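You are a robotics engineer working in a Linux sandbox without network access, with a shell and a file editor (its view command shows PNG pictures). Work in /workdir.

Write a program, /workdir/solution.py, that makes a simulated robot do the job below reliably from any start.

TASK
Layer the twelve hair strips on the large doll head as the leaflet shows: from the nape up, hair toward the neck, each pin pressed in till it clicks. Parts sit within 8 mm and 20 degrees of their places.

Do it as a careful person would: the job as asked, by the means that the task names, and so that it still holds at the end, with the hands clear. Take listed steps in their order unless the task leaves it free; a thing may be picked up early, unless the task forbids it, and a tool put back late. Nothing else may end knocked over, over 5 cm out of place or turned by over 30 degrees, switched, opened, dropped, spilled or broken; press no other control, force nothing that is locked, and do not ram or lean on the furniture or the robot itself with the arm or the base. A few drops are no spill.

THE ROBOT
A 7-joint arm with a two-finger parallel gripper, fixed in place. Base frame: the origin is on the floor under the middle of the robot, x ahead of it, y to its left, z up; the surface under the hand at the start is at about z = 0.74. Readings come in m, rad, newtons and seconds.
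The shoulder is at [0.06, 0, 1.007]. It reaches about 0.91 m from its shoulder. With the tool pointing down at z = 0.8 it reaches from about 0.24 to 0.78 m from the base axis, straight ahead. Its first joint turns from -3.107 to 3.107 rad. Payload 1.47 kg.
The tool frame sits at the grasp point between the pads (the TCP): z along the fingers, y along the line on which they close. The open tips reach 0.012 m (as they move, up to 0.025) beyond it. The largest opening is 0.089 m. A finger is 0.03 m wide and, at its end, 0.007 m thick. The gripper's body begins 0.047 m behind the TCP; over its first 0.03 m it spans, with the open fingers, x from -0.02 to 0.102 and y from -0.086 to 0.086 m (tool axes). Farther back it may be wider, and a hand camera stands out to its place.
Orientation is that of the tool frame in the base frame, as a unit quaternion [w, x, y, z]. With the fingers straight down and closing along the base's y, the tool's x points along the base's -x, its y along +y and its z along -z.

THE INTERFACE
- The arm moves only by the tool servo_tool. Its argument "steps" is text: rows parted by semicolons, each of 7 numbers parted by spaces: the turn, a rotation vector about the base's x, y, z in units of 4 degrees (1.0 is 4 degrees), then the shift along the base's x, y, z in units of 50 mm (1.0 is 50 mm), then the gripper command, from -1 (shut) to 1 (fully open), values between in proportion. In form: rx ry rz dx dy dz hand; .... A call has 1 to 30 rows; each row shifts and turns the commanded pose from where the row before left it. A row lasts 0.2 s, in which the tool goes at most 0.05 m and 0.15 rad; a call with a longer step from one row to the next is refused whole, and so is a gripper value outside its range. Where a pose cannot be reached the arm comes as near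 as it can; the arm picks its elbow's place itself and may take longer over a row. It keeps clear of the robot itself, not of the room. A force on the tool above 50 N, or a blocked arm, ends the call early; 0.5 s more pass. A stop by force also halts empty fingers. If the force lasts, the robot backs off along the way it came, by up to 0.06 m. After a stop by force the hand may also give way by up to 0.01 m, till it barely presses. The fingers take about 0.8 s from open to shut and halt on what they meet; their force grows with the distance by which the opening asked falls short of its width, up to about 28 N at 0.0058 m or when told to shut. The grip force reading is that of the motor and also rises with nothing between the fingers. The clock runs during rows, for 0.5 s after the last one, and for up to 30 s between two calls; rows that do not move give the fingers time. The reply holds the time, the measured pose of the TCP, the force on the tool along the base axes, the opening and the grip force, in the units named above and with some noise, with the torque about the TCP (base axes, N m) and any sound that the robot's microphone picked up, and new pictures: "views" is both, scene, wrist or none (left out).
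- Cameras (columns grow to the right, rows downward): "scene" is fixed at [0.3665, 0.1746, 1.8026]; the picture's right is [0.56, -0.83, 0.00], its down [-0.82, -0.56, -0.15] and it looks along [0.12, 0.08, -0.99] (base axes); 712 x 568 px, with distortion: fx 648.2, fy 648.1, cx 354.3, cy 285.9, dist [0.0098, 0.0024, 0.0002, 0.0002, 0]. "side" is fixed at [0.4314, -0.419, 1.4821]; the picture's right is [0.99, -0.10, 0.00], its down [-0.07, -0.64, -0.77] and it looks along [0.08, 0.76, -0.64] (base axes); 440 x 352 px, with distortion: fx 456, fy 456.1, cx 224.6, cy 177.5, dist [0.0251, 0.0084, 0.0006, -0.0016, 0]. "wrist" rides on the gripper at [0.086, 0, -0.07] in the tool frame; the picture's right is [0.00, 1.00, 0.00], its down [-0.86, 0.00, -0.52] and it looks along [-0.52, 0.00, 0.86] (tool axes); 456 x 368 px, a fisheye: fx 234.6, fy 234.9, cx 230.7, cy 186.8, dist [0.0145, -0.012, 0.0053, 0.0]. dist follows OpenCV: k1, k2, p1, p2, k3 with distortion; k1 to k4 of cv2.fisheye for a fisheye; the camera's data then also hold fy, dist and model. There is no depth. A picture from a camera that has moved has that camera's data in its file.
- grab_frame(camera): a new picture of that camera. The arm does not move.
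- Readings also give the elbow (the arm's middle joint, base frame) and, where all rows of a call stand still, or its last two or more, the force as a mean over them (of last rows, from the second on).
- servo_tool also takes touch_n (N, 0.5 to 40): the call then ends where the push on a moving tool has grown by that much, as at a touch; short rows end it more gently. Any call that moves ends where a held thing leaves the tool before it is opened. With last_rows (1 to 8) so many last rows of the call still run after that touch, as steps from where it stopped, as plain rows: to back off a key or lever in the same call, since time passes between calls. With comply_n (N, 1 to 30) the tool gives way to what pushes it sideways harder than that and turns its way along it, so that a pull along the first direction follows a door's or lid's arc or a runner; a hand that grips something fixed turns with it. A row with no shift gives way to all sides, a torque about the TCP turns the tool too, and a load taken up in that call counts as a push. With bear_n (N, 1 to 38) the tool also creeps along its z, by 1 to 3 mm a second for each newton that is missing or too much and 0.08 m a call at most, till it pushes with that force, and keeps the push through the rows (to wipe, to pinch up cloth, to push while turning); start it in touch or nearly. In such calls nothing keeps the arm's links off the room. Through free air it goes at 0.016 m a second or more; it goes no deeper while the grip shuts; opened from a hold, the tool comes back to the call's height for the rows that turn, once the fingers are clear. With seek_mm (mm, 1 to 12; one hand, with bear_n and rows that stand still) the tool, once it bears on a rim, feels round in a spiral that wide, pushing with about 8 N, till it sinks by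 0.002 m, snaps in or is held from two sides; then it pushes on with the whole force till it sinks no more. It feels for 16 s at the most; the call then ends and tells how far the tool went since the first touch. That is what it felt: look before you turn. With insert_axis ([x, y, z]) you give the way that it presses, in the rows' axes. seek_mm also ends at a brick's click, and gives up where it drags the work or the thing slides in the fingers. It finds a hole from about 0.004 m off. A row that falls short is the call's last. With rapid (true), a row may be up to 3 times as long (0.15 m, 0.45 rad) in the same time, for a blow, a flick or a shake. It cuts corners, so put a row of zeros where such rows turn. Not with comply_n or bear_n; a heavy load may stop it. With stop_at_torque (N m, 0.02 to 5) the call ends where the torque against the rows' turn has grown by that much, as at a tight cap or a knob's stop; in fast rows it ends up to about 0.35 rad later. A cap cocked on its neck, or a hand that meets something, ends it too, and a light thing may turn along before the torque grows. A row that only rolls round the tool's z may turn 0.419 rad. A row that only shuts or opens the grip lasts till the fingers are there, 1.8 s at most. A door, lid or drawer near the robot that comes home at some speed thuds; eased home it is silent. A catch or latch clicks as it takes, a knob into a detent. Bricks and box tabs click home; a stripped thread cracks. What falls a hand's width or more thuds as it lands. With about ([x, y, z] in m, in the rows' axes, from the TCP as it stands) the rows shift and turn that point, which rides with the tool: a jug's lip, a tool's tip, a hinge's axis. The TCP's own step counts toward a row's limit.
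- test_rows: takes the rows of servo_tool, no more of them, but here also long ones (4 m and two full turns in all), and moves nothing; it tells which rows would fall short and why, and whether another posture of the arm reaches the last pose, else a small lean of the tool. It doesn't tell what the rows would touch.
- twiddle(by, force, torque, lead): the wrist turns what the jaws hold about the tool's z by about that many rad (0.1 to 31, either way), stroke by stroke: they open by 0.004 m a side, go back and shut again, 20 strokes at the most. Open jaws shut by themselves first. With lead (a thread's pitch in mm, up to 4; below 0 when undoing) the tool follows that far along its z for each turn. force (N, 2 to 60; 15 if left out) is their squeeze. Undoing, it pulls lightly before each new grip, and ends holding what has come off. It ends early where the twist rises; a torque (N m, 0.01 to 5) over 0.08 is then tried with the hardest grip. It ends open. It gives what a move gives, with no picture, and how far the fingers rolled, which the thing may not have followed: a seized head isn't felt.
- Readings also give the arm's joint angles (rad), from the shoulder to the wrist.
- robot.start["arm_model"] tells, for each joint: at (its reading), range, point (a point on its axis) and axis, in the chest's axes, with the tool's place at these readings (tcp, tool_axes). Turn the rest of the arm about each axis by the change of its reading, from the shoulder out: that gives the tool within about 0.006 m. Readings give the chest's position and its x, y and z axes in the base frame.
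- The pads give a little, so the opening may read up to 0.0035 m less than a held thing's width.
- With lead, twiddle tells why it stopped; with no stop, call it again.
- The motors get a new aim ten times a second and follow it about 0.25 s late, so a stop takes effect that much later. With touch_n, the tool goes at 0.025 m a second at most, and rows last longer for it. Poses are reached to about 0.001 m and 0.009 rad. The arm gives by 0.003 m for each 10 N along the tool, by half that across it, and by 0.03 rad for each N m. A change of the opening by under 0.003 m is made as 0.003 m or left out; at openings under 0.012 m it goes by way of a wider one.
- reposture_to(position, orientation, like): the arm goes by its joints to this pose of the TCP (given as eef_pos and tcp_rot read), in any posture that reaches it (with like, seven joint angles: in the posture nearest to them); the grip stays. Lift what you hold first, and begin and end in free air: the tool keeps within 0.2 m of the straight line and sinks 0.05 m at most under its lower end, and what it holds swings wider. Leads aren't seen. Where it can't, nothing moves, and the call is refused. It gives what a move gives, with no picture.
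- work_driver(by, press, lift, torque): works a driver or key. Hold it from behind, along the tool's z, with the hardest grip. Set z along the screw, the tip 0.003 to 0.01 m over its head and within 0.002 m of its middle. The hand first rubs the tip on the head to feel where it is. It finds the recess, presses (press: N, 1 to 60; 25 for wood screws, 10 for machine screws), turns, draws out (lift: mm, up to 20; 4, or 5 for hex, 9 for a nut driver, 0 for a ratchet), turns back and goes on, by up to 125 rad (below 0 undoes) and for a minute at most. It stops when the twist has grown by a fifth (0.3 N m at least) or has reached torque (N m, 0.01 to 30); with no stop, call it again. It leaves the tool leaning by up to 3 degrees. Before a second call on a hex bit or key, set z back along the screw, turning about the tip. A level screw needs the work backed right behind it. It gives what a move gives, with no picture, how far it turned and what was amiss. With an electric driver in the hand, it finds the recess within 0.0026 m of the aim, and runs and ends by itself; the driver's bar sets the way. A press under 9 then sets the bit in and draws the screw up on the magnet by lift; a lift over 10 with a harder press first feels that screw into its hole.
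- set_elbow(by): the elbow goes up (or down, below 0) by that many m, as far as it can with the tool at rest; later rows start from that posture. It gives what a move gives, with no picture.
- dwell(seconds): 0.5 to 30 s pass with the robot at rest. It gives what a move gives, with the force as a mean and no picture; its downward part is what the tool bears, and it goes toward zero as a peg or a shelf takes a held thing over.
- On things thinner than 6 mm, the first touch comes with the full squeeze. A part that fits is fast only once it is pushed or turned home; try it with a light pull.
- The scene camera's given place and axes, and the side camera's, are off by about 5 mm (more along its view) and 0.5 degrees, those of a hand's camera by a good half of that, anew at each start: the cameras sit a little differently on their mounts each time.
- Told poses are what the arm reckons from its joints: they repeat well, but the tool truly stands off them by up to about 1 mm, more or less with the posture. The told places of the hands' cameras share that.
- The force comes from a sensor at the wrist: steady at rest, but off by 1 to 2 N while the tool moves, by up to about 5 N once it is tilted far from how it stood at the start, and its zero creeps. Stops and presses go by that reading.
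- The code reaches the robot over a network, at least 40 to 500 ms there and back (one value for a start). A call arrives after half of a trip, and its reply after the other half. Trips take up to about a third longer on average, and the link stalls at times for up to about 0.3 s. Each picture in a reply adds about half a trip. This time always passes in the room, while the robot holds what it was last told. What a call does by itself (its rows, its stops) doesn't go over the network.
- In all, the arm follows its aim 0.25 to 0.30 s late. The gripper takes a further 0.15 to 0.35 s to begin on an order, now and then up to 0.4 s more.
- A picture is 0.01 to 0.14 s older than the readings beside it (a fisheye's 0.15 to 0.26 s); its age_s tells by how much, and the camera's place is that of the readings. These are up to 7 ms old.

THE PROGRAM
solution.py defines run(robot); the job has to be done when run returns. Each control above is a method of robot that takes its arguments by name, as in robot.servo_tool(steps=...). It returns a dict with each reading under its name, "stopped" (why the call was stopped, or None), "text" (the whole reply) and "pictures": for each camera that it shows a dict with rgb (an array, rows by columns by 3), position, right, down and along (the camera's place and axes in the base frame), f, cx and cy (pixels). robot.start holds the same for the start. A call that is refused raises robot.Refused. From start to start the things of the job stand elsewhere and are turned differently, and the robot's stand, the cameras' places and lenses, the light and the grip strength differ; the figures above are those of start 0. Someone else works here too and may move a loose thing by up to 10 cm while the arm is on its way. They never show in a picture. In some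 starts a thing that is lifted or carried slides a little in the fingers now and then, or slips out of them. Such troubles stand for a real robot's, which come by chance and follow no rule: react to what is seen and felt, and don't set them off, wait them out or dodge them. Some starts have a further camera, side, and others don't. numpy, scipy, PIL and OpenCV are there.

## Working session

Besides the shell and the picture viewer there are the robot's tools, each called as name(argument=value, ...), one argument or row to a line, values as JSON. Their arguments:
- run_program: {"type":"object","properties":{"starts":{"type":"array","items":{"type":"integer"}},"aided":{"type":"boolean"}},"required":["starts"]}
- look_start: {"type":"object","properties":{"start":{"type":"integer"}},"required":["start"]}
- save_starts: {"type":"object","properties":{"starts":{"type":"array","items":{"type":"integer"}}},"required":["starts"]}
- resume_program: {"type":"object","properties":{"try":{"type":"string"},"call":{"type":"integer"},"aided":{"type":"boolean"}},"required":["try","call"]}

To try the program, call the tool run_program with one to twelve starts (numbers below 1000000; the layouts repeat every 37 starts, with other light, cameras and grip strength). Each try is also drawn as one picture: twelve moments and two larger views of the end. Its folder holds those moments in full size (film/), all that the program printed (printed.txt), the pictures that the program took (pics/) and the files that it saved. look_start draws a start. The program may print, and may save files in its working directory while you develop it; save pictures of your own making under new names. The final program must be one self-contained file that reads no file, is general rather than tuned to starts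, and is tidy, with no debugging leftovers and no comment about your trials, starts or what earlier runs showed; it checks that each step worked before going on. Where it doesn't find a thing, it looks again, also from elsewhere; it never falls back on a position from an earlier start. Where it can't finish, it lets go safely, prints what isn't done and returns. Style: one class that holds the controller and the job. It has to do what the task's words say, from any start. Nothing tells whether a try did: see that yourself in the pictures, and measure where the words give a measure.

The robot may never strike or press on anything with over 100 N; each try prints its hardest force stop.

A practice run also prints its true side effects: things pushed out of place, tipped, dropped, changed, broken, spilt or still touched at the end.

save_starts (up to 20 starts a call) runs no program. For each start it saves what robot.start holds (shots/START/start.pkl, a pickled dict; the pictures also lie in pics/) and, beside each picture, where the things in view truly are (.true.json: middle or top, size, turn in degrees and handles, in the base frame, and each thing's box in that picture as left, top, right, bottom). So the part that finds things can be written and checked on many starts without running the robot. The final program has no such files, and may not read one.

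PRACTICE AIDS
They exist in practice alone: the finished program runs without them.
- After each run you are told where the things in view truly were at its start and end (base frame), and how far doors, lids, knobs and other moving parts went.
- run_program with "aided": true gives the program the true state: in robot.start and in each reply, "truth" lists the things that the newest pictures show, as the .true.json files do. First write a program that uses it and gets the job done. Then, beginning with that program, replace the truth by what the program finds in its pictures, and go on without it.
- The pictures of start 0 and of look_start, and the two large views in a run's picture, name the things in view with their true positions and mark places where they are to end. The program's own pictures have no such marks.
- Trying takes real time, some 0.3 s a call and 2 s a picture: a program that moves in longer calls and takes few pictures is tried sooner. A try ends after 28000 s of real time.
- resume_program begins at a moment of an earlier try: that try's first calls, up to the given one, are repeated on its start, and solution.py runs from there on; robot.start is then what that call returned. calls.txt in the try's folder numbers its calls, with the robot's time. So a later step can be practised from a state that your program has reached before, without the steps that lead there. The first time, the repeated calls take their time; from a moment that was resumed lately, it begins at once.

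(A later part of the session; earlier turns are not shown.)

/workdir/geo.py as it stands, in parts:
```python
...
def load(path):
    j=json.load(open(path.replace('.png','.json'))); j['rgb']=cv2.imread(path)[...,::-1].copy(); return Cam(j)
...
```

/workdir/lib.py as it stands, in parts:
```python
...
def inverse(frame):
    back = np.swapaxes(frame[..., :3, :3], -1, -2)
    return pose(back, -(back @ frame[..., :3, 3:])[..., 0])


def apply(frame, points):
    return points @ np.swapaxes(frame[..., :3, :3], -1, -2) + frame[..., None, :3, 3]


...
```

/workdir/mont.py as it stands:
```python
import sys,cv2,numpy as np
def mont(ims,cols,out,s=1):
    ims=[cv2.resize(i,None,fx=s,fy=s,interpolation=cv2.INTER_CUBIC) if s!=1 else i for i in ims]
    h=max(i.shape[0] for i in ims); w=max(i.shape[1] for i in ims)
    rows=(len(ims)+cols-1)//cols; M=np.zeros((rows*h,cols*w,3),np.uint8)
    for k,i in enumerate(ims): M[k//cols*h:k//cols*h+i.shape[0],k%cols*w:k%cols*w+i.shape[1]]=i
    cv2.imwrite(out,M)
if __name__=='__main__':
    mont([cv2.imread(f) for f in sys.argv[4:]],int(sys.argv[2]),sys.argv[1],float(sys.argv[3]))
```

```bash
cd /workdir && cat src/f_plan.py src/g_hand.py
```

```text
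    # ---------------------------------------------------------------- planning

    def effort(self, stages, strips, costs):
        """Adds to the costs how tight and awkward the stages (tool poses, openings) are; infinite if impossible.

        The arm has to reach the first stage and the last."""
        costs, spare = np.array(costs, float), np.full(len(costs), 1.0)
        for tools, opening in stages:
            alive = np.isfinite(costs) & (spare > 0)
            fingers, hand = self.hand_clearance(tools[alive], np.broadcast_to(opening, costs.shape)[alive], strips)
            spare[alive] = np.min([spare[alive], fingers - 1.2 * MM, (hand - 3 * MM) / 3], 0)
        costs += np.where(spare > 0, 2.5 * np.clip(1 - spare / (3 * MM), 0, 1) ** 2, np.inf)
        for tools, _ in (stages[0], stages[-1]):
            alive = np.isfinite(costs)
            if alive.any():
                joints, usable = self.solve(tools[alive])
                strain = 0.4 * joints[:, 2] ** 2 + 2 * np.maximum([0.75, 0.5] - joints[:, [3, 5]], 0).sum(1)
                strain += np.maximum(np.abs(joints[:, 4]) - 1, 0)
                arm = self.arm_clearance(joints)
                costs[alive] += np.where(usable & (arm > 5 * MM), strain + np.maximum(1 - arm / 0.025, 0), np.inf)
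        return costs

    def wariness(self, tools):
        """A cost for tool poses like those from which a pick or a push has failed."""
        costs = np.zeros(len(tools))
        for failed in self.mishaps:
            apart = np.linalg.norm(tools[:, :3, 3] - failed[:3, 3], axis=1)
            costs += 3 * np.exp(-(apart / 0.012) ** 2 - (angle_between(tools, failed) / 15) ** 2)
        return costs

    def can_come_to(self, tool, opening):
        """Whether a straight move from free air leads to this pose."""
        return self.way_out(tool, self.solve(tool[None])[0][0], opening) is not None

    def seat_pose(self, hole, height=0.0):
        """The pose of a strip that sits in this hole, or so far above it."""
        return self.station @ SEATS[hole] @ shift(z=SEAT_HEIGHT + height)

    def seating_costs(self, hole):
        """What it takes to press a pin into this hole with each of the pinning grasps."""
        seated, poised = self.seat_pose(hole) @ PINNING.tool, self.seat_pose(hole, POISED) @ PINNING.tool
        stages = [(seated, END_WIDTH), (seated, SEAT_OPENING), (seated @ shift(z=-HOVER), SEAT_OPENING),
                  (poised, END_WIDTH)]
        return self.effort(stages, self.other_strips(hole), PINNING.cost)

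    @staticmethod
    def lift(frames):
        """The first move with a strip: along its pin if it stands on it, as the pin may be in a hole; else up."""
        return pose(None, 14 * MM * np.where(frames[..., 2:3, 2] > 0.9, frames[..., :3, 2], [0, 0, 1]))

    def picking_costs(self, frames, grasps, costs, strips):
        """What it takes to pick strips up with these grasps, and the opening to come with."""
        tools, best = frames @ grasps.tool, []
        for gap, reluctance in ((10 * MM, 0), (6 * MM, 0.6)):
            opening = grasps.width + gap
            stages = [(tools, opening), (shift(z=MM) @ tools, grasps.width), (self.lift(frames) @ tools, grasps.width),
                      (tools @ shift(z=-HOVER / 2), opening), (tools @ shift(z=-HOVER), opening)]
            best.append(self.effort(stages, strips, costs + reluctance))
        return np.minimum(*best), grasps.width + np.where(best[0] <= best[1], 10 * MM, 6 * MM)

    def best_pick(self, strip, grasps, costs, limit):
        """The easiest of these grasps that the hand can come to, or None if none costs less than the limit."""
        useful = (costs < limit) & ((strip.frame @ grasps.tool)[:, 2, 2] < -0.3)
        others, grasps, costs = self.other_strips(strip), grasps[useful], costs[useful]
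        tools = strip.frame @ grasps.tool
        tips = apply(tools, hand_points(grasps.width + 6 * MM)[:, TIP_CORNERS])
        raised = np.maximum(2.2 * MM - self.room_distance(tips).min(1), 0)
        tools = shift(z=raised) @ tools
        grasps.tool = inverse(strip.frame) @ tools
        costs = costs + 1.5 * raised / MM + self.wariness(tools) + strip.failures * self.chance.random(len(costs))
        order = np.flatnonzero(raised < 1.8 * MM)
        order, best = order[np.argsort(costs[order], kind="stable")], None
        for some in np.split(order, range(200, len(order), 200)):
            if not len(some) or limit < costs[some[0]]:
                break
            totals, openings = self.picking_costs(strip.frame, grasps[some], costs[some], others)
            for k in np.argsort(totals)[:4]:
                if totals[k] < limit and self.can_come_to(tools[some[k]] @ shift(z=-HOVER), openings[k]):
                    limit = totals[k]
                    best = SimpleNamespace(strip=strip, start=tools[some[k]], grasp=grasps[some[k]],
                                           opening=openings[k], cost=totals[k])
        return best

    def free_places(self):
        """Level frames on the table at which a strip could lie, and how near each comes to other things."""
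        if self.places is None:
            x, y, yaw = np.array(list(product(range(-120, 215, 15), range(-195, 226, 15), range(0, 360, 30)))).T
            places = self.station @ shift(x * MM, y * MM) @ turn("z", yaw) @ shift(y=-19 * MM)
            body = apply(places @ LYING, STRIP_BODY[[0, 2, 5, 10, 13, -1, -6, -13, -18, -31, -36]])
            body[..., 2] = self.station[2, 3] + 12 * MM
            flat = apply(inverse(self.station), body)
            room = np.minimum(self.room_distance(body, table=False), flat[..., 0] - TABLE_FRONT - 20 * MM)
            room = np.minimum(room, flat[..., 1] - TABLE_SEAM - 8 * MM).min(1)
            places, room = places[room > 8 * MM], room[room > 8 * MM]
            self.places = places, np.maximum(30 * MM - room, 0) / (10 * MM) + self.crampedness(places @ LYING, ())
        places, costs = self.places
        room = self.strips_distance(apply(places @ LYING, STRIP_BODY[::4]), self.other_strips()).min(1)
        costs = np.where(room > 12 * MM, costs + np.maximum(35 * MM - room, 0) / (10 * MM), np.inf)
        order = np.argsort(costs)[:np.isfinite(costs).sum()]
        return places[order], costs[order]

    def best_puts(self, hole, way):
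        """Tool poses at which to let go of the held strip, each with the pose in which it should come to rest.

        First come those from which it can be taken again, to be turned over or pinned into this hole."""
        places, costs = self.free_places()
        others, opening, tools = self.other_strips(), way.openings[0], places @ way.tools
        rests, grasp = ((places @ ON_ITS_BACK, TURNING) if way.on_back
                        else (places @ LYING, PINNING[[self.seating_costs(hole).argmin()]]))
        costs = costs + self.chance.random(len(costs)) * (0.3 if way.poor[0] < 5 else 1.5)
        totals = np.full(len(places), np.inf)
        for some in np.split(np.arange(len(places)), range(250, len(places), 250)):
            if not len(some) or totals.min() < costs[some].min() + 0.5:
                break
            totals[some] = self.effort([(tools[some], opening), (tools[some] @ shift(z=-HOVER), opening),
                                        (shift(z=HOVER) @ tools[some], opening)], others, costs[some])
            some = some[np.isfinite(totals[some])]
            again, _ = self.picking_costs(rests[some], grasp.repeat(len(some)), np.zeros(len(some)), others)
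            totals[some] += np.minimum(again, 10)
        order = np.argsort(totals)[:np.isfinite(totals).sum()]
        return list(zip(tools[order], rests[order]))

    def crampedness(self, frames, strips):
        """How hard it is for the hand to come at strips in these poses, 0 at best."""
        spots = apply(frames, np.array([[0, 19, 0], [-16, -12, 0], [16, -12, 0], [-14, 52, 0], [14, 52, 0]]) * MM)
        spots[..., 2] = self.station[2, 3] + 12 * MM
        room = np.minimum(self.room_distance(spots, table=False), self.strips_distance(spots, strips) + 6 * MM)
        x, y, _ = np.moveaxis(apply(inverse(self.station), spots), -1, 0)
        under = np.maximum(0.115 - np.hypot(x - np.clip(x, -0.03, 0), y), 0)
        brink = np.maximum(TABLE_FRONT + 20 * MM - x, 0)
        far = np.maximum(np.linalg.norm((spots - self.model_points[0])[..., :2], axis=-1) - 0.69, 0)
        tight = np.maximum(np.array([42, 12, 12, 12, 12]) * MM - room, 0) + 0.6 * under + brink + 0.3 * far
        return tight @ np.array([4, 1.5, 1.5, 1, 1]) / (40 * MM)

    def push_starts(self, strip):
        """Poses of the shut hand beside a strip, level directions in which it would push it, and their costs."""
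        body, centre = apply(strip.frame, STRIP_BODY), apply(strip.frame, STRIP_CENTRE)[0]
        yaws, (pitch, roll) = np.repeat(np.arange(0, 360, 15), len(PUSH_LEANS)), np.tile(PUSH_LEANS.T, 24)
        attitudes = hand_down(yaws, pitch, roll) @ shift(z=-fingertip(0))
        usable = self.solve(pose(None, centre) @ attitudes)[1]
        usable &= self.hand_clearance(pose(None, centre) @ attitudes, 0)[1] > -20 * MM
        which, side, offset, level = np.array(list(product(np.flatnonzero(usable), (0, 90, 180, 270),
                                                           (-18, -9, 0, 9, 18), (1.5, 15.5)))).reshape(-1, 4).T
        which = which.astype(int)
        heading = turn("z", yaws[which] + side)
        ways = heading[:, :3, 0]
        tools = pose(None, centre + heading[:, :3, 1] * offset[:, None] * MM) @ attitudes[which]
        tools[:, 2, 3] += self.station[2, 3] + level * MM - apply(tools, FINGERTIPS)[..., 2].min(1)
        touch = finger_travel(shift(z=2.5 * MM) @ tools, ways, body).min(1)
        near = finger_travel(tools, ways, body, 3.5 * MM).min(1)
        useful = np.isfinite(touch) & (touch - np.nan_to_num(near) < 20 * MM)
        tools, ways = pose(None, ways[useful] * near[useful, None]) @ tools[useful], ways[useful]
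        costs = ((np.hypot(pitch, roll)[which] / 40) ** 2 + 0.6 * (side % 180 == 0) + 0.3 * (level > 2)
                 + np.abs(offset) / 40)
        if strip.frame[2, 2] > 0.85:
            costs += 6 * np.clip(-0.3 - heading[:, :3, 0] @ strip.frame[:3, 1], 0, 0.5)
        others, tips = self.other_strips(strip), apply(tools, FINGERTIPS)
        room = np.minimum(self.room_distance(tips), self.strips_distance(tips, others)).min(1)
        keep = (room > 1.4 * MM) & (room < 3 * MM) & ((level[useful] < 2) | (self.room_distance(tips).min(1) < 3 * MM))
        tools, ways, costs = tools[keep], ways[keep], costs[useful][keep]
        keep = self.hand_clearance(tools, 0, others)[1] > 4 * MM
        return tools[keep], ways[keep], costs[keep]

    def pushed(self, frames, tools, ways):
        """Where strips get to between the shut fingers and the fixture, and how far the fingers reach into them."""
        each, aside = np.arange(len(frames)), MM * np.array([[1, 0, 0], [0, 1, 0], [-1, 0, 0], [0, -1, 0]])
        for _ in range(2):
            points = apply(frames, STRIP_BODY)
            travel = finger_travel(tools, ways, points)
            travel[travel < -12 * MM] = np.inf
            depths = np.maximum(-travel.min(1), 0)
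            frames = give_way(frames, points[each, travel.argmin(1)], ways * depths[:, None])
            points = apply(frames, STRIP_RIM)
            gaps = self.fixture_distance(points + [0, 0, 1.5 * MM], table=False)
            contacts = points[each, gaps.argmin(1)]
            normals = self.fixture_distance(contacts[:, None] + aside, table=False) @ aside / (2 * MM * MM)
            frames = give_way(frames, contacts, normals * np.maximum(-gaps.min(1), 0)[:, None])
        return frames, depths

    def best_push(self, strip):
        """How to push a strip to where the hand has more room: the tool poses at the start and the end, or None."""
        tools, ways, costs = self.push_starts(strip)
        costs = costs + self.wariness(tools) + self.chance.random(len(costs)) * (0.1 + 0.5 * strip.pushes)
        some = np.argsort(costs + self.chance.random(len(costs)))[:1500]
        tools, ways, costs, others = tools[some], ways[some], costs[some], self.other_strips(strip)

        frames, options, alive = np.tile(strip.frame, (len(tools), 1, 1)), [], np.arange(len(tools))
        rim, before = apply(strip.frame, STRIP_RIM), self.crampedness(strip.frame, others)
        front = min(apply(inverse(self.station), rim)[:, 0].min() - MM, TABLE_FRONT + 18 * MM)
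        apart = min(self.strips_distance(rim, others).min(), 0) - 3 * MM
        per_metre = np.where(apply(tools, FINGERTIPS)[..., 2].min(1) > self.station[2, 3] + 8 * MM, 25, 6)
        for length in np.arange(1, 25) * 5 * MM:
            ends = pose(None, ways[alive] * length) @ tools[alive]
            frames, depths = self.pushed(frames, ends, ways[alive])
            points, tips = apply(frames, STRIP_RIM), apply(ends, FINGERTIPS)
            free = (depths < 3.5 * MM) & (self.room_distance(points, table=False).min(1) > -4 * MM)
            free &= (self.room_distance(tips).min(1) > 1.4 * MM) & (self.strips_distance(tips, others).min(1) > MM)
            free &= self.strips_distance(points, others).min(1) > apart
            free &= apply(inverse(self.station), points)[..., 0].min(1) > front
            moved = np.linalg.norm(points - rim, axis=-1).max(1)[free] > 12 * MM
            alive, frames, ends = alive[free], frames[free], ends[free]
            totals = costs[alive] / 2 + self.crampedness(frames, others) - before + per_metre[alive] * length
            options += zip(totals[moved], alive[moved], ends[moved])
        options.sort(key=lambda option: option[0])
        for first in range(0, min(len(options), 2400), 200):
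            totals, which, ends = map(np.array, zip(*options[first:first + 200]))
            starts = tools[which]
            stages = [starts, (starts + ends) / 2, starts @ shift(z=-HOVER), ends @ shift(z=-HOVER), ends]
            totals += self.effort([(shift(z=2 * MM) @ stage, 0) for stage in stages], others, np.zeros(len(totals))) / 2
            for k in np.argsort(totals)[:min(4, np.isfinite(totals).sum())]:
                if self.can_come_to(starts[k] @ shift(z=-HOVER), MM):
                    return SimpleNamespace(strip=strip, start=starts[k], end=ends[k], grasp=None, cost=totals[k])
        return None

    # ---------------------------------------------------------------- handling strips

    def holding(self):
        return self.held is not None and self.opening == 0 and self.width > 0.7 * MM

    def back_off(self, target):
        """Draws the hand back to a pose in free air."""
        self.move(target, rest=1)
        self.settle()

    def feel_to(self, target, step=4 * MM):
        """Goes gently to a pose; True unless something holds the hand up short of it."""
        for _ in range(2):
            if self.move(target, step=step, rest=1, touch_n=3.5) or self.is_at(target, 1.5 * MM, 5):
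                return True
            step /= 2
        return False

    def pick(self, plan):
        """Takes up a strip; True if it is in the hand."""
        strip, grasp = plan.strip, plan.grasp
        tool = strip.frame @ grasp.tool
        hover = tool @ shift(z=-HOVER)
        self.set_opening(plan.opening)
        if not self.go(hover):
            return False
        self.settle()
        strip.measured = False
        if self.feel_to(tool):
            self.set_opening(0)
            self.report("grip", grasp.name, grasp.width, self.width)
            self.held = inverse(grasp.tool)
            if self.holding() and self.move(self.lift(strip.frame) @ self.aim, step=4 * MM, rest=1) and self.holding():
                self.loose = [other for other in self.loose if other is not strip]
                return True
            self.held = None
            self.set_opening(plan.opening)
        else:
            self.report("pick blocked", (inverse(tool) @ self.tool)[:3, 3], self.force)
        self.back_off(hover)
        return False

    def put_down(self, hole):
        """Lays the held strip on a free part of the table; True if it got there."""
        ways = [laying(inverse(self.held)[None], np.array([self.width]), *put) for put in PUTS]
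        for _, way in sorted({round(way.poor[0], 3): way for way in ways}.items()):
            for tool, rest in self.best_puts(hole, way)[:16:3]:
                if not self.holding():
                    return False
                if self.go(shift(z=HOVER) @ tool) and self.holding():
                    if self.move(shift(z=8 * MM) @ tool, step=4 * MM, touch_n=5):
                        self.move(tool, step=2 * MM, touch_n=3)
                    self.report("put", self.tool @ self.held, (self.tool - tool)[2, 3], "pitch %.0f fall %.0f" % (np.degrees(np.arcsin(self.tool[2, 0])), 1e3 * apply(self.tool @ self.held, STRIP_BODY)[:, 2].min() - 740), rest)
                    self.held = None
                    self.set_opening(way.openings[0])
                    self.back_off(self.aim @ shift(z=-HOVER))
                    self.loose.append(SimpleNamespace(frame=rest, measured=False, failures=0, pushes=0))
                    return True
        return False

    def let_go(self):
        """The last resort: lowers the held strip till it touches something, and opens the hand."""
        self.move(shift(z=TABLE_Z - self.aim[2, 3]) @ self.aim, step=4 * MM, touch_n=3)
        self.held = None
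        self.set_opening(self.width + RELEASE)
        self.back_off(self.aim @ shift(z=-HOVER))

    def set_aside(self, hole):
        """Lays down what the hand still holds; False if a strip has got to an unknown place."""
        if self.holding() and not self.put_down(hole) and self.holding():
            self.let_go()
            return False
        lost, self.held = self.held is not None, None
        return not lost

    def height_over(self, hole):
        """How far the held strip stands above its seat."""
        return (inverse(self.seat_pose(hole)) @ self.tool @ self.held)[2, 3]

    def press(self, hole):
        """Feels the held strip's pin into the hole, pushes till it clicks or the force is up, and eases off."""
        axis, free, self.clicked = self.seat_pose(hole)[:3, 2], self.force, False
        self.move(self.seat_pose(hole, -4 * MM) @ inverse(self.held), step=1.2 * MM, touch_n=3)
        self.report("touch", self.height_over(hole), (self.force - free) @ self.seat_pose(hole)[:3, :3])
        if self.height_over(hole) > 5 * MM:
            self.move(self.aim, rest=2, bear_n=12, seek_mm=4, insert_axis=(-axis).tolist())
            self.report("seek", self.height_over(hole), [l for l in self.reply["text"].splitlines() if "since" in l])
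            self.aim = self.tool
        while not self.clicked and (self.force - free) @ axis < 30 and self.height_over(hole) > -4 * MM:
            self.move(pose(None, -2 * MM * axis) @ self.aim, step=MM, rest=1)
        self.report("press", self.height_over(hole), (self.force - free) @ self.seat_pose(hole)[:3, :3], "snap" if self.clicked else "NO CLICK")
        self.move(pose(None, ((self.tool - self.aim)[:3, 3] @ axis) * axis) @ self.aim, rest=1)

    def draw_out(self, hole):
        """Pulls the held strip straight out of the hole; True if it came along."""
        self.move(pose(None, (POISED + 2 * MM) * self.seat_pose(hole)[:3, 2]) @ self.aim, step=1.5 * MM, rest=1)
        self.report("drawn out", self.height_over(hole), self.force, self.width, self.latched)
        return self.holding()

    def pin(self, hole):
        """Presses the held strip's pin into a hole; True if it clicked and was left there."""
        overs = np.array([self.seat_pose(hole, height) @ inverse(self.held) for height in (0.06, 0.04, 0.022, POISED)])
        if not any(self.holding() and self.go(over) for over in overs[self.solve(overs)[1]]):
            return False
        if not (self.move(overs[-1], step=5 * MM, rest=1, touch_n=10) and self.holding()):
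            return False
        self.settle()
        if self.futile < 3 and self.has_slid():
            return False
        latched = self.latched
        self.press(hole)
        # After a pop this strip or a neighbour is loose again, so it isn't left on the head either.
        if self.latched <= latched and (self.draw_out(hole) or not self.clicked):
            self.back_off(overs[-1])
            return False
        self.held = None
        self.set_opening(SEAT_OPENING)
        self.back_off(self.aim @ shift(z=-HOVER))
        self.seated.append(hole)
        return True

    def unpin(self, hole):
        """Takes a strip off the head and lays it down; False if the map of the strips can't be trusted any more."""
        grasp = PINNING.tool[self.seating_costs(hole).argmin()]
        tool = self.seat_pose(hole, 1.5 * MM) @ grasp
        hover = tool @ shift(z=-HOVER)
        self.report("UNPIN", hole, self.latched)
        self.set_opening(SEAT_OPENING + 4 * MM * (self.futile % 3))
        if self.go(hover):
            self.settle()
            if self.feel_to(tool):
                self.set_opening(0)
                self.held = inverse(grasp)
                if self.draw_out(hole):
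                    self.seated.remove(hole)
                    return self.set_aside(hole)
                self.held = None
            self.back_off(hover)
        self.review()
        return False

    def push(self, plan):
        """Pushes a strip along with the shut fingers, their tips just clear of what they felt under them.

        True if it went a good part of the way."""
        hover, way = plan.start @ shift(z=-HOVER), pose(None, (plan.end - plan.start)[:3, 3])
        self.set_opening(0)
        if not self.go(hover):
            return False
        self.settle()
        plan.strip.measured = False
        if self.move(shift(z=3 * MM) @ plan.start, step=4 * MM, touch_n=4):
            self.move(shift(z=-4 * MM) @ plan.start, step=MM, touch_n=3)
        height = (self.tool - plan.start)[2, 3]
        self.report("push down", height)
        done = height < 4 * MM
        if done:
            self.aim = self.tool
            start = shift(z=max(height, -2.5 * MM) + 1.2 * MM) @ plan.start
            self.move(start)
            self.move(way @ start, step=4 * MM, rest=1, touch_n=6)
            done = np.linalg.norm((self.tool - start)[:3, 3]) > min(25 * MM, 0.7 * np.linalg.norm(way[:3, 3]))
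            self.report("pushed", (self.tool - start)[:3, 3], self.force)
            plan.strip.frame = pose(None, 0.7 * (self.tool - start)[:3, 3] * [1, 1, 0]) @ plan.strip.frame
            self.move(pose(None, -2 * MM * unit(way[:3, 3])) @ self.aim)
        self.back_off(self.aim @ shift(z=-HOVER))
        return done
```

```bash
cd /workdir && cat src/dev.py src/x6.py mk.sh fin.py ev.sh t58.py dv.py; ls runs | tail -5; ls runs/*022* | head -30
```

```text
import pickle, time, os
np.set_printoptions(precision=4, suppress=True, linewidth=170)
def _f(x):
    if isinstance(x,np.ndarray) and x.shape==(4,4):
        c=apply(x,STRIP_MIDDLE)[0]*1e3
        return '<%.1f %.1f %.1f y%.0f t%.0f>'%(*c,(np.degrees(np.arctan2(x[1,0],x[0,0]))+360)%360-180,np.degrees(np.arccos(np.clip(x[2,2],-1,1))))
    if isinstance(x,np.ndarray): return '['+' '.join(_f(float(v)) for v in x)+']'
    if isinstance(x,float): return '%.1fmm'%(x*1e3) if abs(x)<0.0999 else '%.1f'%x
    return str(x)
class Dev(DollHairJob):
    def __init__(s, robot):
        s.log=[]; s.tag=''; s.clock=0; s.calls=0; s.notes=open('notes.txt','w'); s.states=[]; s.full=open('full.txt','w')
        super().__init__(robot)
    def report(s,*a):
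        print('%.0f/%d'%(s.clock,s.calls-1),*map(_f,a),file=s.notes,flush=True)
    def note(s, reply):
        super().note(reply); s.clock=reply.get('clock',s.clock); s.reply=reply; s.calls+=1
        if s.stopped and 'as much as was asked' not in s.stopped: s.report('   STOP',s.stopped[:150],s.force,s.width)
        print(s.calls-1,s.clock,s.tool[:3,3],s.joints.round(2).tolist(),s.force,s.width,(s.stopped or '')[:60],file=s.full,flush=True)
        for l in reply['text'].splitlines():
            if l.startswith('heard') and l.strip()!='heard: snap': s.report('   ',l,'latched',s.latched)
    def look(s, camera='wrist'):
        v=super().look(camera); s.calls+=1; v.tag=s.tag; v.clock=s.clock; v.call=s.calls-1; v.held=s.held; s.log.append(v); return v
    def swing(s, joints, target=None):
        ok=super().swing(joints,target)
        if not ok or np.abs(s.joints-joints).max()>0.5: s.report('   swing',ok,joints.round(2).tolist(),s.joints.tolist())
        return ok
    def go(s,target):
        ok=super().go(target)
        if not ok: s.report('   go failed',target[:3,3].round(3).tolist(),s.tool[:3,3].round(3).tolist(),s.joints.tolist())
        return ok
    def report_plan(s,k,p):
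        F=inverse(s.station)@p.strip.frame; g=p.grasp
        at='at %s hair %.0f tilt %.0f fails %d'%((apply(F,STRIP_MIDDLE)[0]*1e3).round().astype(int).tolist(),np.degrees(np.arctan2(F[1,1],F[0,1])),np.degrees(np.arccos(F[2,2])),p.strip.failures)
        hand='hand %.0f,%.0f cost %.1f'%(np.degrees(np.arcsin(p.start[2,0])),np.degrees(np.arcsin(p.start[2,1])),p.cost)
        if g is None: s.report('PUSH',at,hand,'z%.0f'%((apply(p.start,FINGERTIPS)[:,2].min()-0.74)*1e3),((p.end-p.start)[:2,3]@s.station[:2,:2]*1e3).round().tolist())
        elif g.name=='pinning': s.report('PIN',k,at,hand,'lean %.0f'%np.degrees(np.arctan2(-g.tool[1,2],-g.tool[2,2])))
        else: s.report('CARRY',at,hand,g.name,'skew %d'%g.skew)
        s.states.append(dict(call=s.calls-1,loose=[dict(vars(x)) for x in s.loose],seated=list(s.seated),plan=p.start))
    def save(s):
        pickle.dump(dict(views=[{k:x for k,x in vars(v).items() if k not in ('red','hidden')} for v in s.log],station=s.station,fix=s.camera_fix,states=s.states),open('log.pkl','wb'))

def run(robot):
    j=Dev(robot)
    try:
        j.run()
    finally:
        print('cpu %.0f'%time.process_time())
        j.save()
#!/bin/bash
cd /workdir; cat src/[a-y]_*.py > lib.py; cat lib.py "$@" > solution.py
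import glob,re,ast
text=''.join(open(f).read() for f in sorted(glob.glob('src/[a-y]_*.py')))
out=[]
for line in text.splitlines():
    if re.match(r'\s*self\.(report|report_plan)\(',line) or re.match(r'\s*self\.tag = ',line):
        if out[-1].strip()=='else:': out.pop()
        continue
    out.append(line)
text='\n'.join(out)+'\n\n\ndef run(robot):\n    DollHairJob(robot).run()\n'
ast.parse(text)
assert not re.search(r'report|\.tag\b|self\.reply',text)
open('final.py','w').write(text)
#!/bin/bash
# ev.sh RUN [from] [n] : condensed events
awk -F/ -v t=${2:-0} '$1>=t' runs/$1/notes.txt | grep -v "in hand\| inspect 2 [0-4][0-9]\.\|grip pinning 18.0mm 1[78]\| touch \| press .*snap\|push down -[012]\|it sank and bears\| PIN \| seek \|station\|swing True\| put .* t[0-9]>" | sed 's/mm//g; s/ put <.*t\([0-9]*\)>/ put t\1/; s/(the readings are from.*//; s/the commanded pose is now the measured one//; s/ fails 0//; s/ skew 0//' | awk '/ grip /{if ($4-$5<2 && $5-$4<2) next} {print}' | cut -c1-110 | head -${3:-60}
from dv import *
import time, traceback
lay=pickle.load(open('lay.pkl','rb'))
def sim(s,frames,most=45):
    j=offline(s); j.report=lambda *a:None; j.station=lay[s]['station']; j.loose=[SimpleNamespace(frame=f,failures=0,pushes=0,measured=False) for f in frames]; out=[]
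    j.seated=list(range(12-len(frames)))
    w=lambda f:'%d,%d'%tuple(apply(inverse(j.station)@f,STRIP_MIDDLE)[0,:2]*1e3)
    for n in range(most):
        k=len(j.seated)
        if k==12: return True,out
        p=j.choose(k,j.loose)
        if p is None: out.append('NONE '+' '.join('%s r%.0f t%.0f'%(w(x.frame),1e3*np.linalg.norm(middle(x.frame)[:2]-[0.06,0]),np.degrees(np.arccos(x.frame[2,2]))) for x in j.loose)); break
        st=p.strip; tilt=np.degrees(np.arccos(st.frame[2,2]))
        if len(list(islice(j.viewpoints(st,p.start),2)))<2: out.append('NOVIEW')
        if p.grasp is None:
            f=st.frame[None]; way=(p.end-p.start)[:3,3]; L=np.linalg.norm(way)
            for d in np.arange(1,L/0.005+0.5)*0.005: e=(pose(None,way/L*d)@p.start)[None]; f=j.pushed(f,e,way[None]/L)[0]
            out.append('push(%s>%s)'%(w(st.frame),w(f[0]))); st.frame=f[0]; st.pushes+=1; continue
        j.loose=[x for x in j.loose if x is not st]
        if p.grasp.name=='pinning': j.seated.append(k); out.append('%d'%k); continue
        j.held=inverse(p.grasp.tool); j.width=p.grasp.width; W=min((laying(p.grasp.tool[None],np.array([j.width]),*q) for q in PUTS),key=lambda w:w.poor[0]); T=j.best_puts(k,W)
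        if not len(T): out.append('NOPUT'); break
        j.held=None
        j.loose.append(SimpleNamespace(frame=T[0][1],failures=0,pushes=0,measured=False))
        out.append('[%.0f %s c%.0f]'%(tilt,p.grasp.name,p.grasp.cost))
    return False,out
if __name__=='__main__':
    rng=np.random.default_rng(int(sys.argv[1]))
    for _ in range(int(sys.argv[2])):
        s,t=rng.integers(0,37,2)
        frames=[lay[s]['station']@inverse(lay[t]['station'])@f for f in lay[t]['strips']]
        try: ok,out=sim(s,frames)
        except Exception: ok,out=False,[traceback.format_exc()]
        print('OK ' if ok else 'BAD',s,t,' '.join(out),flush=True)
import pickle, sys, cv2, numpy as np, json
from lib import *
from mont import mont
np.set_printoptions(precision=4, suppress=True, linewidth=170)
def loadlog(run):
    L=pickle.load(open(f'runs/{run}/log.pkl','rb')); L['views']=[SimpleNamespace(**v) for v in L['views']]
    for v in L['views']:
        if v.fisheye: v.red=redness(v); v.hidden=DollHairJob.hidden(v)
    return L
def offline(start,L=None):
    st=pickle.load(open(f'shots/{start%37}/start.pkl','rb'))
    j=DollHairJob(SimpleNamespace(start=st))
    if L: j.station=L['station']; j.camera_fix=L['fix']
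    return j
def bgr(v,g=1.0): return np.ascontiguousarray((255*(v.rgb[...,::-1]/255.)**g).astype(np.uint8))
def dots(im,px,col=(0,255,0),s=1,r=2):
    for p in np.reshape(px,(-1,2)):
        if np.abs(p).max()<1e4: cv2.circle(im,tuple(np.round(((p+0.5)*s-0.5)*16).astype(int).tolist()),int(r*16),col,1,cv2.LINE_AA,4)
def zoom(v,c,half=0.036,n=300,g=0.7):
    a=unit(np.asarray(c)-v.frame[:3,3]); r=unit(np.cross(a,[0,0,1])); d=np.cross(a,r)
    t=np.linspace(-half,half,n); P=np.asarray(c)+t[None,:,None]*r+t[:,None,None]*d
    uv=project(v,P).astype(np.float32)
    im=cv2.remap(bgr(v,g),uv[...,0],uv[...,1],cv2.INTER_CUBIC)
    def pr(Q):
        q=np.asarray(Q)-v.frame[:3,3]; q=q*(np.linalg.norm(np.asarray(c)-v.frame[:3,3])/(q@a))[...,None]
        return np.stack([q@r,q@d],-1)/half*(n-1)/2+(n-1)/2
    return im,pr
def label(im,t): cv2.putText(im,t,(3,14),0,0.45,(255,0,0),1,cv2.LINE_AA); return im

def overlay(v,frame,balls=None,half=0.034,n=220,g=0.7,centre=None):
    balls=FINE_BALLS if balls is None else balls
    c=apply(frame,STRIP_MIDDLE)[0] if centre is None else centre
    im,pr=zoom(v,c,half,n,g); P=apply(frame,balls[:,:3]); m=np.zeros((n,n),np.uint8); L=np.linalg.norm(c-v.frame[:3,3])
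    for p,q,r in zip(pr(P),P,balls[:,3]): cv2.circle(m,tuple(np.round(p*16).astype(int).tolist()),int(16*r*L/np.linalg.norm(q-v.frame[:3,3])/half*(n-1)/2),1,-1,8,4)
    cv2.drawContours(im,cv2.findContours(m,cv2.RETR_EXTERNAL,cv2.CHAIN_APPROX_NONE)[0],-1,(0,255,0),1)
    a,b=pr(apply(frame,np.array([[0,0,0],[0,0,-10.3]])*MM)); dots(im,[a,b],(255,0,0),r=1.5)
    return im
def describe(frame):
    c=apply(frame,STRIP_MIDDLE)[0]
    return '[%.1f %.1f %.1f] yaw %.1f tilt %.1f'%(*(c*1e3),np.degrees(np.arctan2(frame[1,0],frame[0,0]))+180,np.degrees(np.arccos(frame[2,2])))
def truth(start):
    T=[]
    import glob
    for f in glob.glob(f'shots/{start%37}/pics/*.true.json'):
        for t in json.load(open(f))['things']:
            if 'strip' in t['name'] and not any(np.allclose(t['centre'],u['centre']) for u in T): T.append(t)
    return T
def versus(frame,T):
    c=apply(frame,np.array([[0,19.5,0.5]])*MM)[0]; t=min(T,key=lambda t:np.linalg.norm(c-t['centre']))
    yaw=np.degrees(np.arctan2(frame[1,0],frame[0,0]))+180
    return (c-t['centre'])*1e3,(yaw-t['yaw']+180)%360-180,np.degrees(np.arccos(frame[2,2]))-t['tilt'],t['tilt']
022_start158
022_start159
022_start162
022_start163
022_start164
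runs/022_start148:
calls.txt
film
film.png
pics
printed.txt
solution.py

runs/022_start149:
calls.txt
film
film.png
pics
printed.txt
solution.py

runs/022_start151:
calls.txt
film
film.png
pics
printed.txt
solution.py

runs/022_start152:
calls.txt
film
film.png
pics
printed.txt
```

View /workdir/runs/022_start159/film.png

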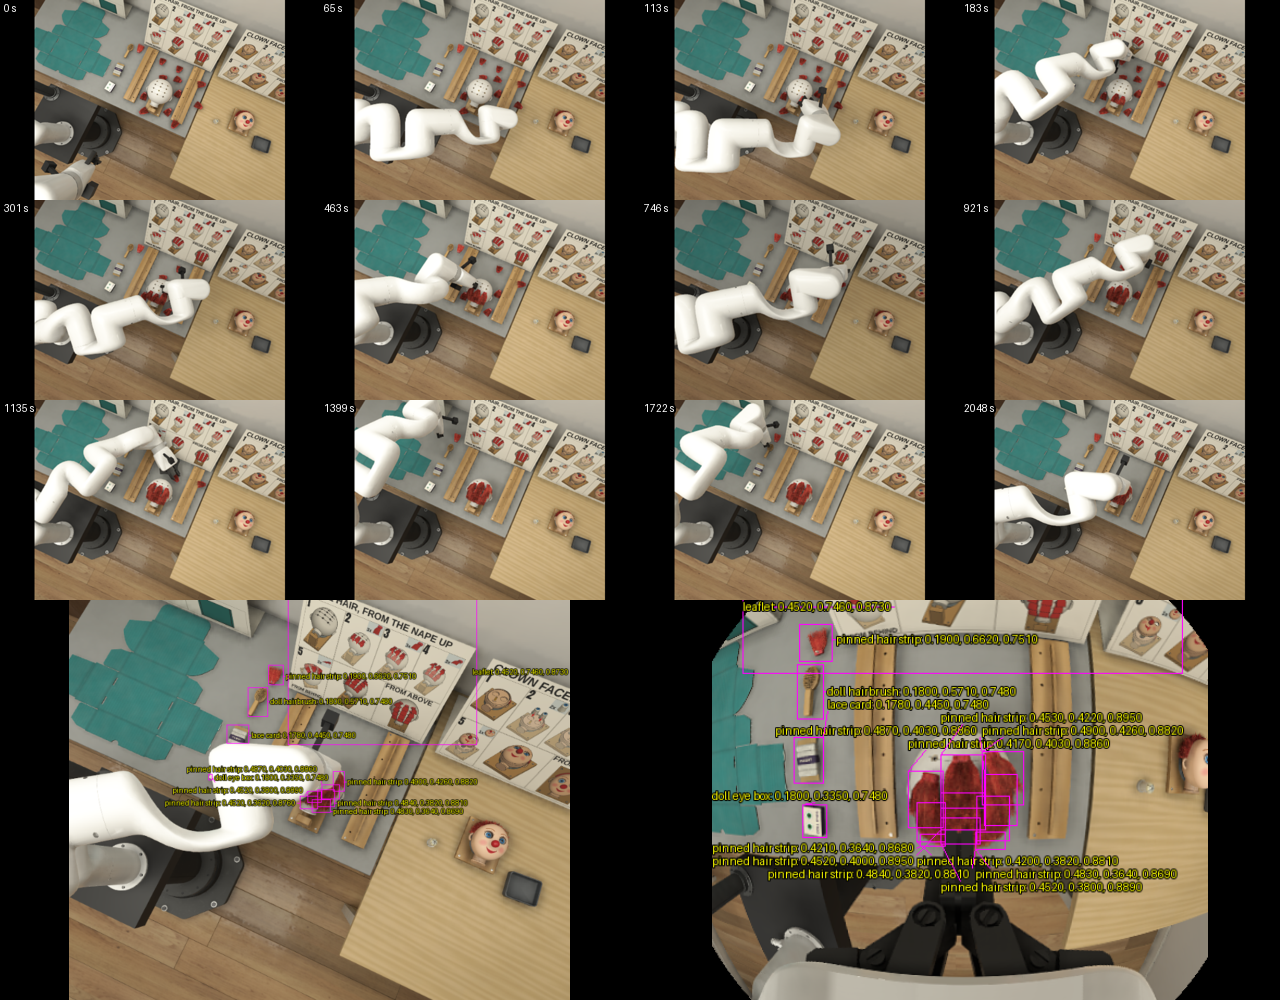

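```bash
cd /workdir && cat runs/022_start159/printed.txt; ls runs/022_start159/film; ls runs/022_start159/pics | head -8; ls runs/022_start159/pics | wc -l; ls shots/11 shots/11/pics; python -c "
import json
for t in json.load(open('shots/11/pics/000_scene.true.json'))['things']: print(t)
"
```

```text
Not done: 11 of 12 strips are on the head; the others could not be taken and pinned.
00_0s.png
01_65s.png
02_113s.png
03_183s.png
04_301s.png
05_463s.png
06_746s.png
07_921s.png
08_1135s.png
09_1399s.png
10_1722s.png
11_2048s.png
000_scene.json
000_scene.png
000_side.json
000_side.png
000_wrist.json
000_wrist.png
005_wrist.json
005_wrist.png
312
shots/11:
pics
start.pkl

shots/11/pics:
000_scene.json
000_scene.png
000_scene.true.json
000_side.json
000_side.png
000_side.true.json
000_wrist.json
000_wrist.png
000_wrist.true.json
{'name': 'pinned hair strip', 'centre': [0.235, 0.608, 0.751], 'size': [0.028, 0.046, 0.021], 'yaw': 0.0, 'tilt': 171, 'foot_top_z': [0.737, 0.764], 'box': [349, 131, 376, 158]}
{'name': 'pinned hair strip', 'centre': [0.385, 0.591, 0.744], 'size': [0.028, 0.046, 0.021], 'yaw': -178.0, 'tilt': 18, 'foot_top_z': [0.727, 0.762], 'box': [399, 187, 424, 209]}
{'name': 'pinned hair strip', 'centre': [0.43, 0.506, 0.744], 'size': [0.028, 0.046, 0.021], 'yaw': -58.0, 'tilt': 18, 'foot_top_z': [0.727, 0.762], 'box': [386, 234, 409, 250]}
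{'name': 'pinned hair strip', 'centre': [0.375, 0.366, 0.744], 'size': [0.028, 0.046, 0.021], 'yaw': 2.0, 'tilt': 18, 'foot_top_z': [0.727, 0.762], 'box': [311, 263, 336, 291]}
{'name': 'pinned hair strip', 'centre': [0.533, 0.341, 0.744], 'size': [0.028, 0.046, 0.021], 'yaw': -23.0, 'tilt': 18, 'foot_top_z': [0.727, 0.762], 'box': [362, 332, 391, 357]}
{'name': 'pinned hair strip', 'centre': [0.543, 0.457, 0.744], 'size': [0.028, 0.046, 0.021], 'yaw': -9.0, 'tilt': 18, 'foot_top_z': [0.727, 0.762], 'box': [408, 289, 437, 317]}
{'name': 'pinned hair strip', 'centre': [0.592, 0.291, 0.751], 'size': [0.028, 0.046, 0.021], 'yaw': 169.0, 'tilt': 2, 'foot_top_z': [0.74, 0.762], 'box': [370, 367, 403, 395]}
{'name': 'pinned hair strip', 'centre': [0.511, 0.529, 0.744], 'size': [0.028, 0.046, 0.021], 'yaw': -101.0, 'tilt': 18, 'foot_top_z': [0.727, 0.762], 'box': [422, 250, 447, 273]}
{'name': 'pinned hair strip', 'centre': [0.491, 0.588, 0.744], 'size': [0.028, 0.046, 0.021], 'yaw': -180.0, 'tilt': 18, 'foot_top_z': [0.727, 0.762], 'box': [439, 222, 464, 245]}
{'name': 'pinned hair strip', 'centre': [0.409, 0.287, 0.75], 'size': [0.028, 0.046, 0.021], 'yaw': 138.0, 'tilt': 1, 'foot_top_z': [0.739, 0.761], 'box': [295, 304, 324, 327]}
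{'name': 'pinned hair strip', 'centre': [0.674, 0.44, 0.744], 'size': [0.028, 0.046, 0.021], 'yaw': -107.0, 'tilt': 18, 'foot_top_z': [0.727, 0.762], 'box': [456, 339, 484, 367]}
{'name': 'pinned hair strip', 'centre': [0.641, 0.557, 0.751], 'size': [0.028, 0.046, 0.021], 'yaw': -66.0, 'tilt': 2, 'foot_top_z': [0.74, 0.762], 'box': [484, 282, 514, 305]}
```

```bash
cd /workdir && cat > t59.py <<'EOF'
from dv import *
import glob
lay=pickle.load(open('lay.pkl','rb'))
rows={}
for s in range(37):
    S=lay[s]['station']; sy=np.degrees(np.arctan2(S[1,0],S[0,0]))
    seen=set()
    for f in glob.glob(f'shots/{s}/pics/*.true.json'):
        for t in json.load(open(f))['things']:
            if 'strip' in t['name']: continue
            c=apply(inverse(S),np.array([t.get('centre') or t.get('top')]))[0]*1e3
            key=(t['name'],tuple(np.round(c/20).astype(int)))
            if key in seen: continue
            seen.add(key)
            rows.setdefault((t['name'],tuple(t.get('size',())),),[]).append([*c,(t.get('yaw',0)-sy+180)%360-180,t.get('tilt',0)])
for k,v in rows.items():
    v=np.array(v); print(k,len(v),'min',v.min(0).round(0),'max',v.max(0).round(0))
EOF
python t59.py
```

```text
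('doll eye box', (0.052, 0.04, 0.016)) 15 min [-77. 271.   8.  -6.   0.] max [-74. 273.   8.  -6.   0.]
('lace card', (0.076, 0.044, 0.016)) 12 min [ 33. 273.   8.   3.   0.] max [ 36. 275.   8.   3.   0.]
('teal mailer right inner wall', ()) 11 min [ 13. 372.   1. -90.   0.] max [ 16. 375.   1.   0.   0.]
('teal mailer right wall top', ()) 5 min [ 14. 413.   1. -90.   0.] max [ 15. 414.   1. -45.   0.]
('teal mailer right front ear', ()) 6 min [-83. 465.   1. -45.   0.] max [-81. 466.   1. -45.   0.]
('doll hairbrush', (0.094, 0.034, 0.016)) 3 min [160. 271.   8.  -2.   0.] max [162. 272.   8.  -2.   0.]
('cracked eye', (0.024, 0.024, 0.035)) 6 min [ -11. -338.   17.  -90.    0.] max [  -9. -337.   17.  -90.    0.]
('face plate', (0.084, 0.094, 0.052)) 3 min [  44. -464.   78.  -90.    0.] max [  46. -462.   78.  -90.    0.]
('blue eye', (0.024, 0.024, 0.035)) 2 min [  53. -481.   64.  -90.    0.] max [  53. -445.   64.  -90.    0.]
('teal mailer right outer wall', ()) 2 min [ 14. 453.   1. -45.   0.] max [ 15. 454.   1. -45.   0.]
('teal mailer front wall', ()) 1 min [-83. 588.   1. -45.   0.] max [-83. 588.   1. -45.   0.]
```

View /workdir/runs/022_start159/film/01_65s.png

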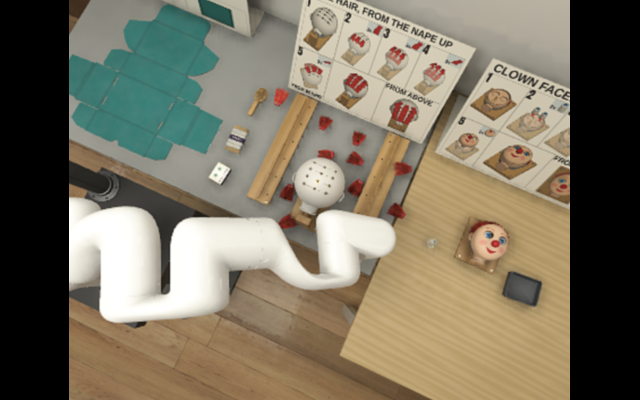

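```bash
cd /workdir && python -c "
import cv2,glob,numpy as np
fs=sorted(glob.glob('runs/022_start159/film/*.png'))
ims=[]
for f in fs:
    im=cv2.imread(f)[30:150,220:340]; im=cv2.resize(im,None,fx=2.6,fy=2.6,interpolation=cv2.INTER_CUBIC); cv2.putText(im,f.split('/')[-1],(3,14),0,0.5,(255,0,0),1); ims.append(im)
cv2.imwrite('v/a.png',np.vstack([np.hstack(ims[i:i+4]) for i in (0,4,8)]))
"; grep -n "touch_n" runs/022_start159/calls.txt | tail -5 | cut -c1-200; head -5 runs/022_start159/calls.txt | cut -c1-200
```

```text
1 2.3 s servo_tool
2 5.5 s reposture_to
3 6.5 s servo_tool
4 7.0 s grab_frame
5 8.1 s servo_tool
```

View /workdir/v/a.png

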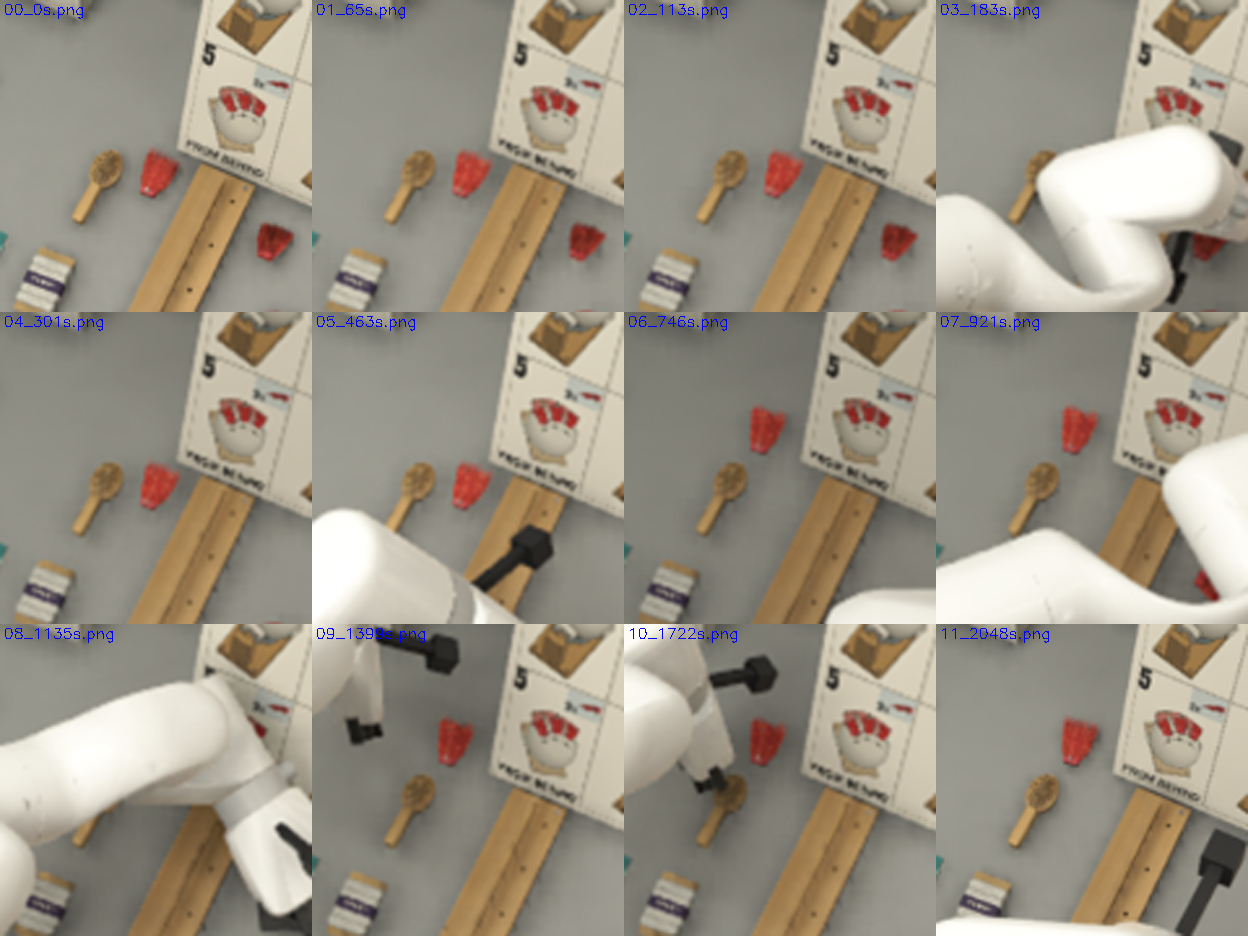

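```bash
cd /workdir && cat > t60.py <<'EOF'
from dv import *
import glob,re
run=sys.argv[1]; t0,t1=float(sys.argv[2]),float(sys.argv[3]); s=int(run.split('start')[1])%37
lay=pickle.load(open('lay.pkl','rb')); S=lay[s]['station']
T={int(l.split()[0]):float(l.split()[1]) for l in open(f'runs/{run}/calls.txt')}
for f in sorted(glob.glob(f'runs/{run}/pics/*_wrist.json'),key=lambda f:int(f.split('/')[-1].split('_')[0])):
    n=int(f.split('/')[-1].split('_')[0]); c=json.load(open(f))
    t=T.get(n-1,0)
    if t0<t<t1:
        p=apply(inverse(S),np.array([c['position']]))[0]; a=S[:3,:3].T@np.array(c['along']); hit=p-a*p[2]/a[2]
        print(n,t,(p*1e3).round(),(hit[:2]*1e3).round())
EOF
python t60.py 022_start159 440 760
```

```text
261 445.2 [202.  81. 150.] [ 39. -12.]
284 480.2 [130.  83. 110.] [197. -35.]
288 490.4 [152.  -1. 110.] [152. 135.]
307 523.0 [ 73.  72. 259.] [-45. -36.]
323 551.8 [180.   4. 109.] [ 179. -131.]
327 558.6 [105. -83. 108.] [222. -15.]
352 597.4 [112.  66. 109.] [230.  -2.]
360 609.9 [173.   5. 109.] [106. 122.]
375 639.2 [ 96. -81. 260.] [-10.  45.]
393 672.2 [223. 255. 116.] [151. 131.]
400 680.7 [199. 170. 116.] [200. 315.]
408 696.5 [125. 258. 115.] [249. 187.]
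424 722.5 [ 55. -84. 164.] [   4. -170.]
428 727.4 [ -11. -196.  150.] [ 84. -35.]
446 753.9 [ -66. -202.  151.] [-65. -14.]
```

```bash
cd /workdir && sed -n 392,425p runs/022_start159/calls.txt | tr '\n' ';'; python -c "
import cv2,numpy as np
ims=[cv2.imread('runs/022_start159/pics/%03d_wrist.png'%n) for n in (393,400,408)]
cv2.imwrite('v/a.png',np.hstack(ims))
"
```

```text
392 672.2 s servo_tool;393 673.3 s reposture_to;394 674.3 s servo_tool;395 675.4 s servo_tool;396 676.6 s reposture_to;397 678.4 s servo_tool;398 678.8 s grab_frame;399 680.7 s servo_tool;400 682.3 s reposture_to;401 683.3 s servo_tool;402 686.0 s reposture_to;403 687.0 s servo_tool;404 687.4 s grab_frame;405 693.5 s servo_tool;406 694.6 s servo_tool;407 696.5 s reposture_to;408 698.1 s reposture_to;409 699.3 s servo_tool;410 701.5 s servo_tool;411 703.6 s servo_tool;412 704.5 s servo_tool;413 707.9 s servo_tool;414 708.8 s servo_tool;415 710.0 s servo_tool;416 712.6 s servo_tool;417 714.8 s reposture_to;418 715.8 s servo_tool;419 716.9 s servo_tool;420 717.9 s servo_tool;421 718.3 s grab_frame;422 719.6 s servo_tool;423 722.5 s reposture_to;424 723.5 s reposture_to;425 724.5 s servo_tool;
```

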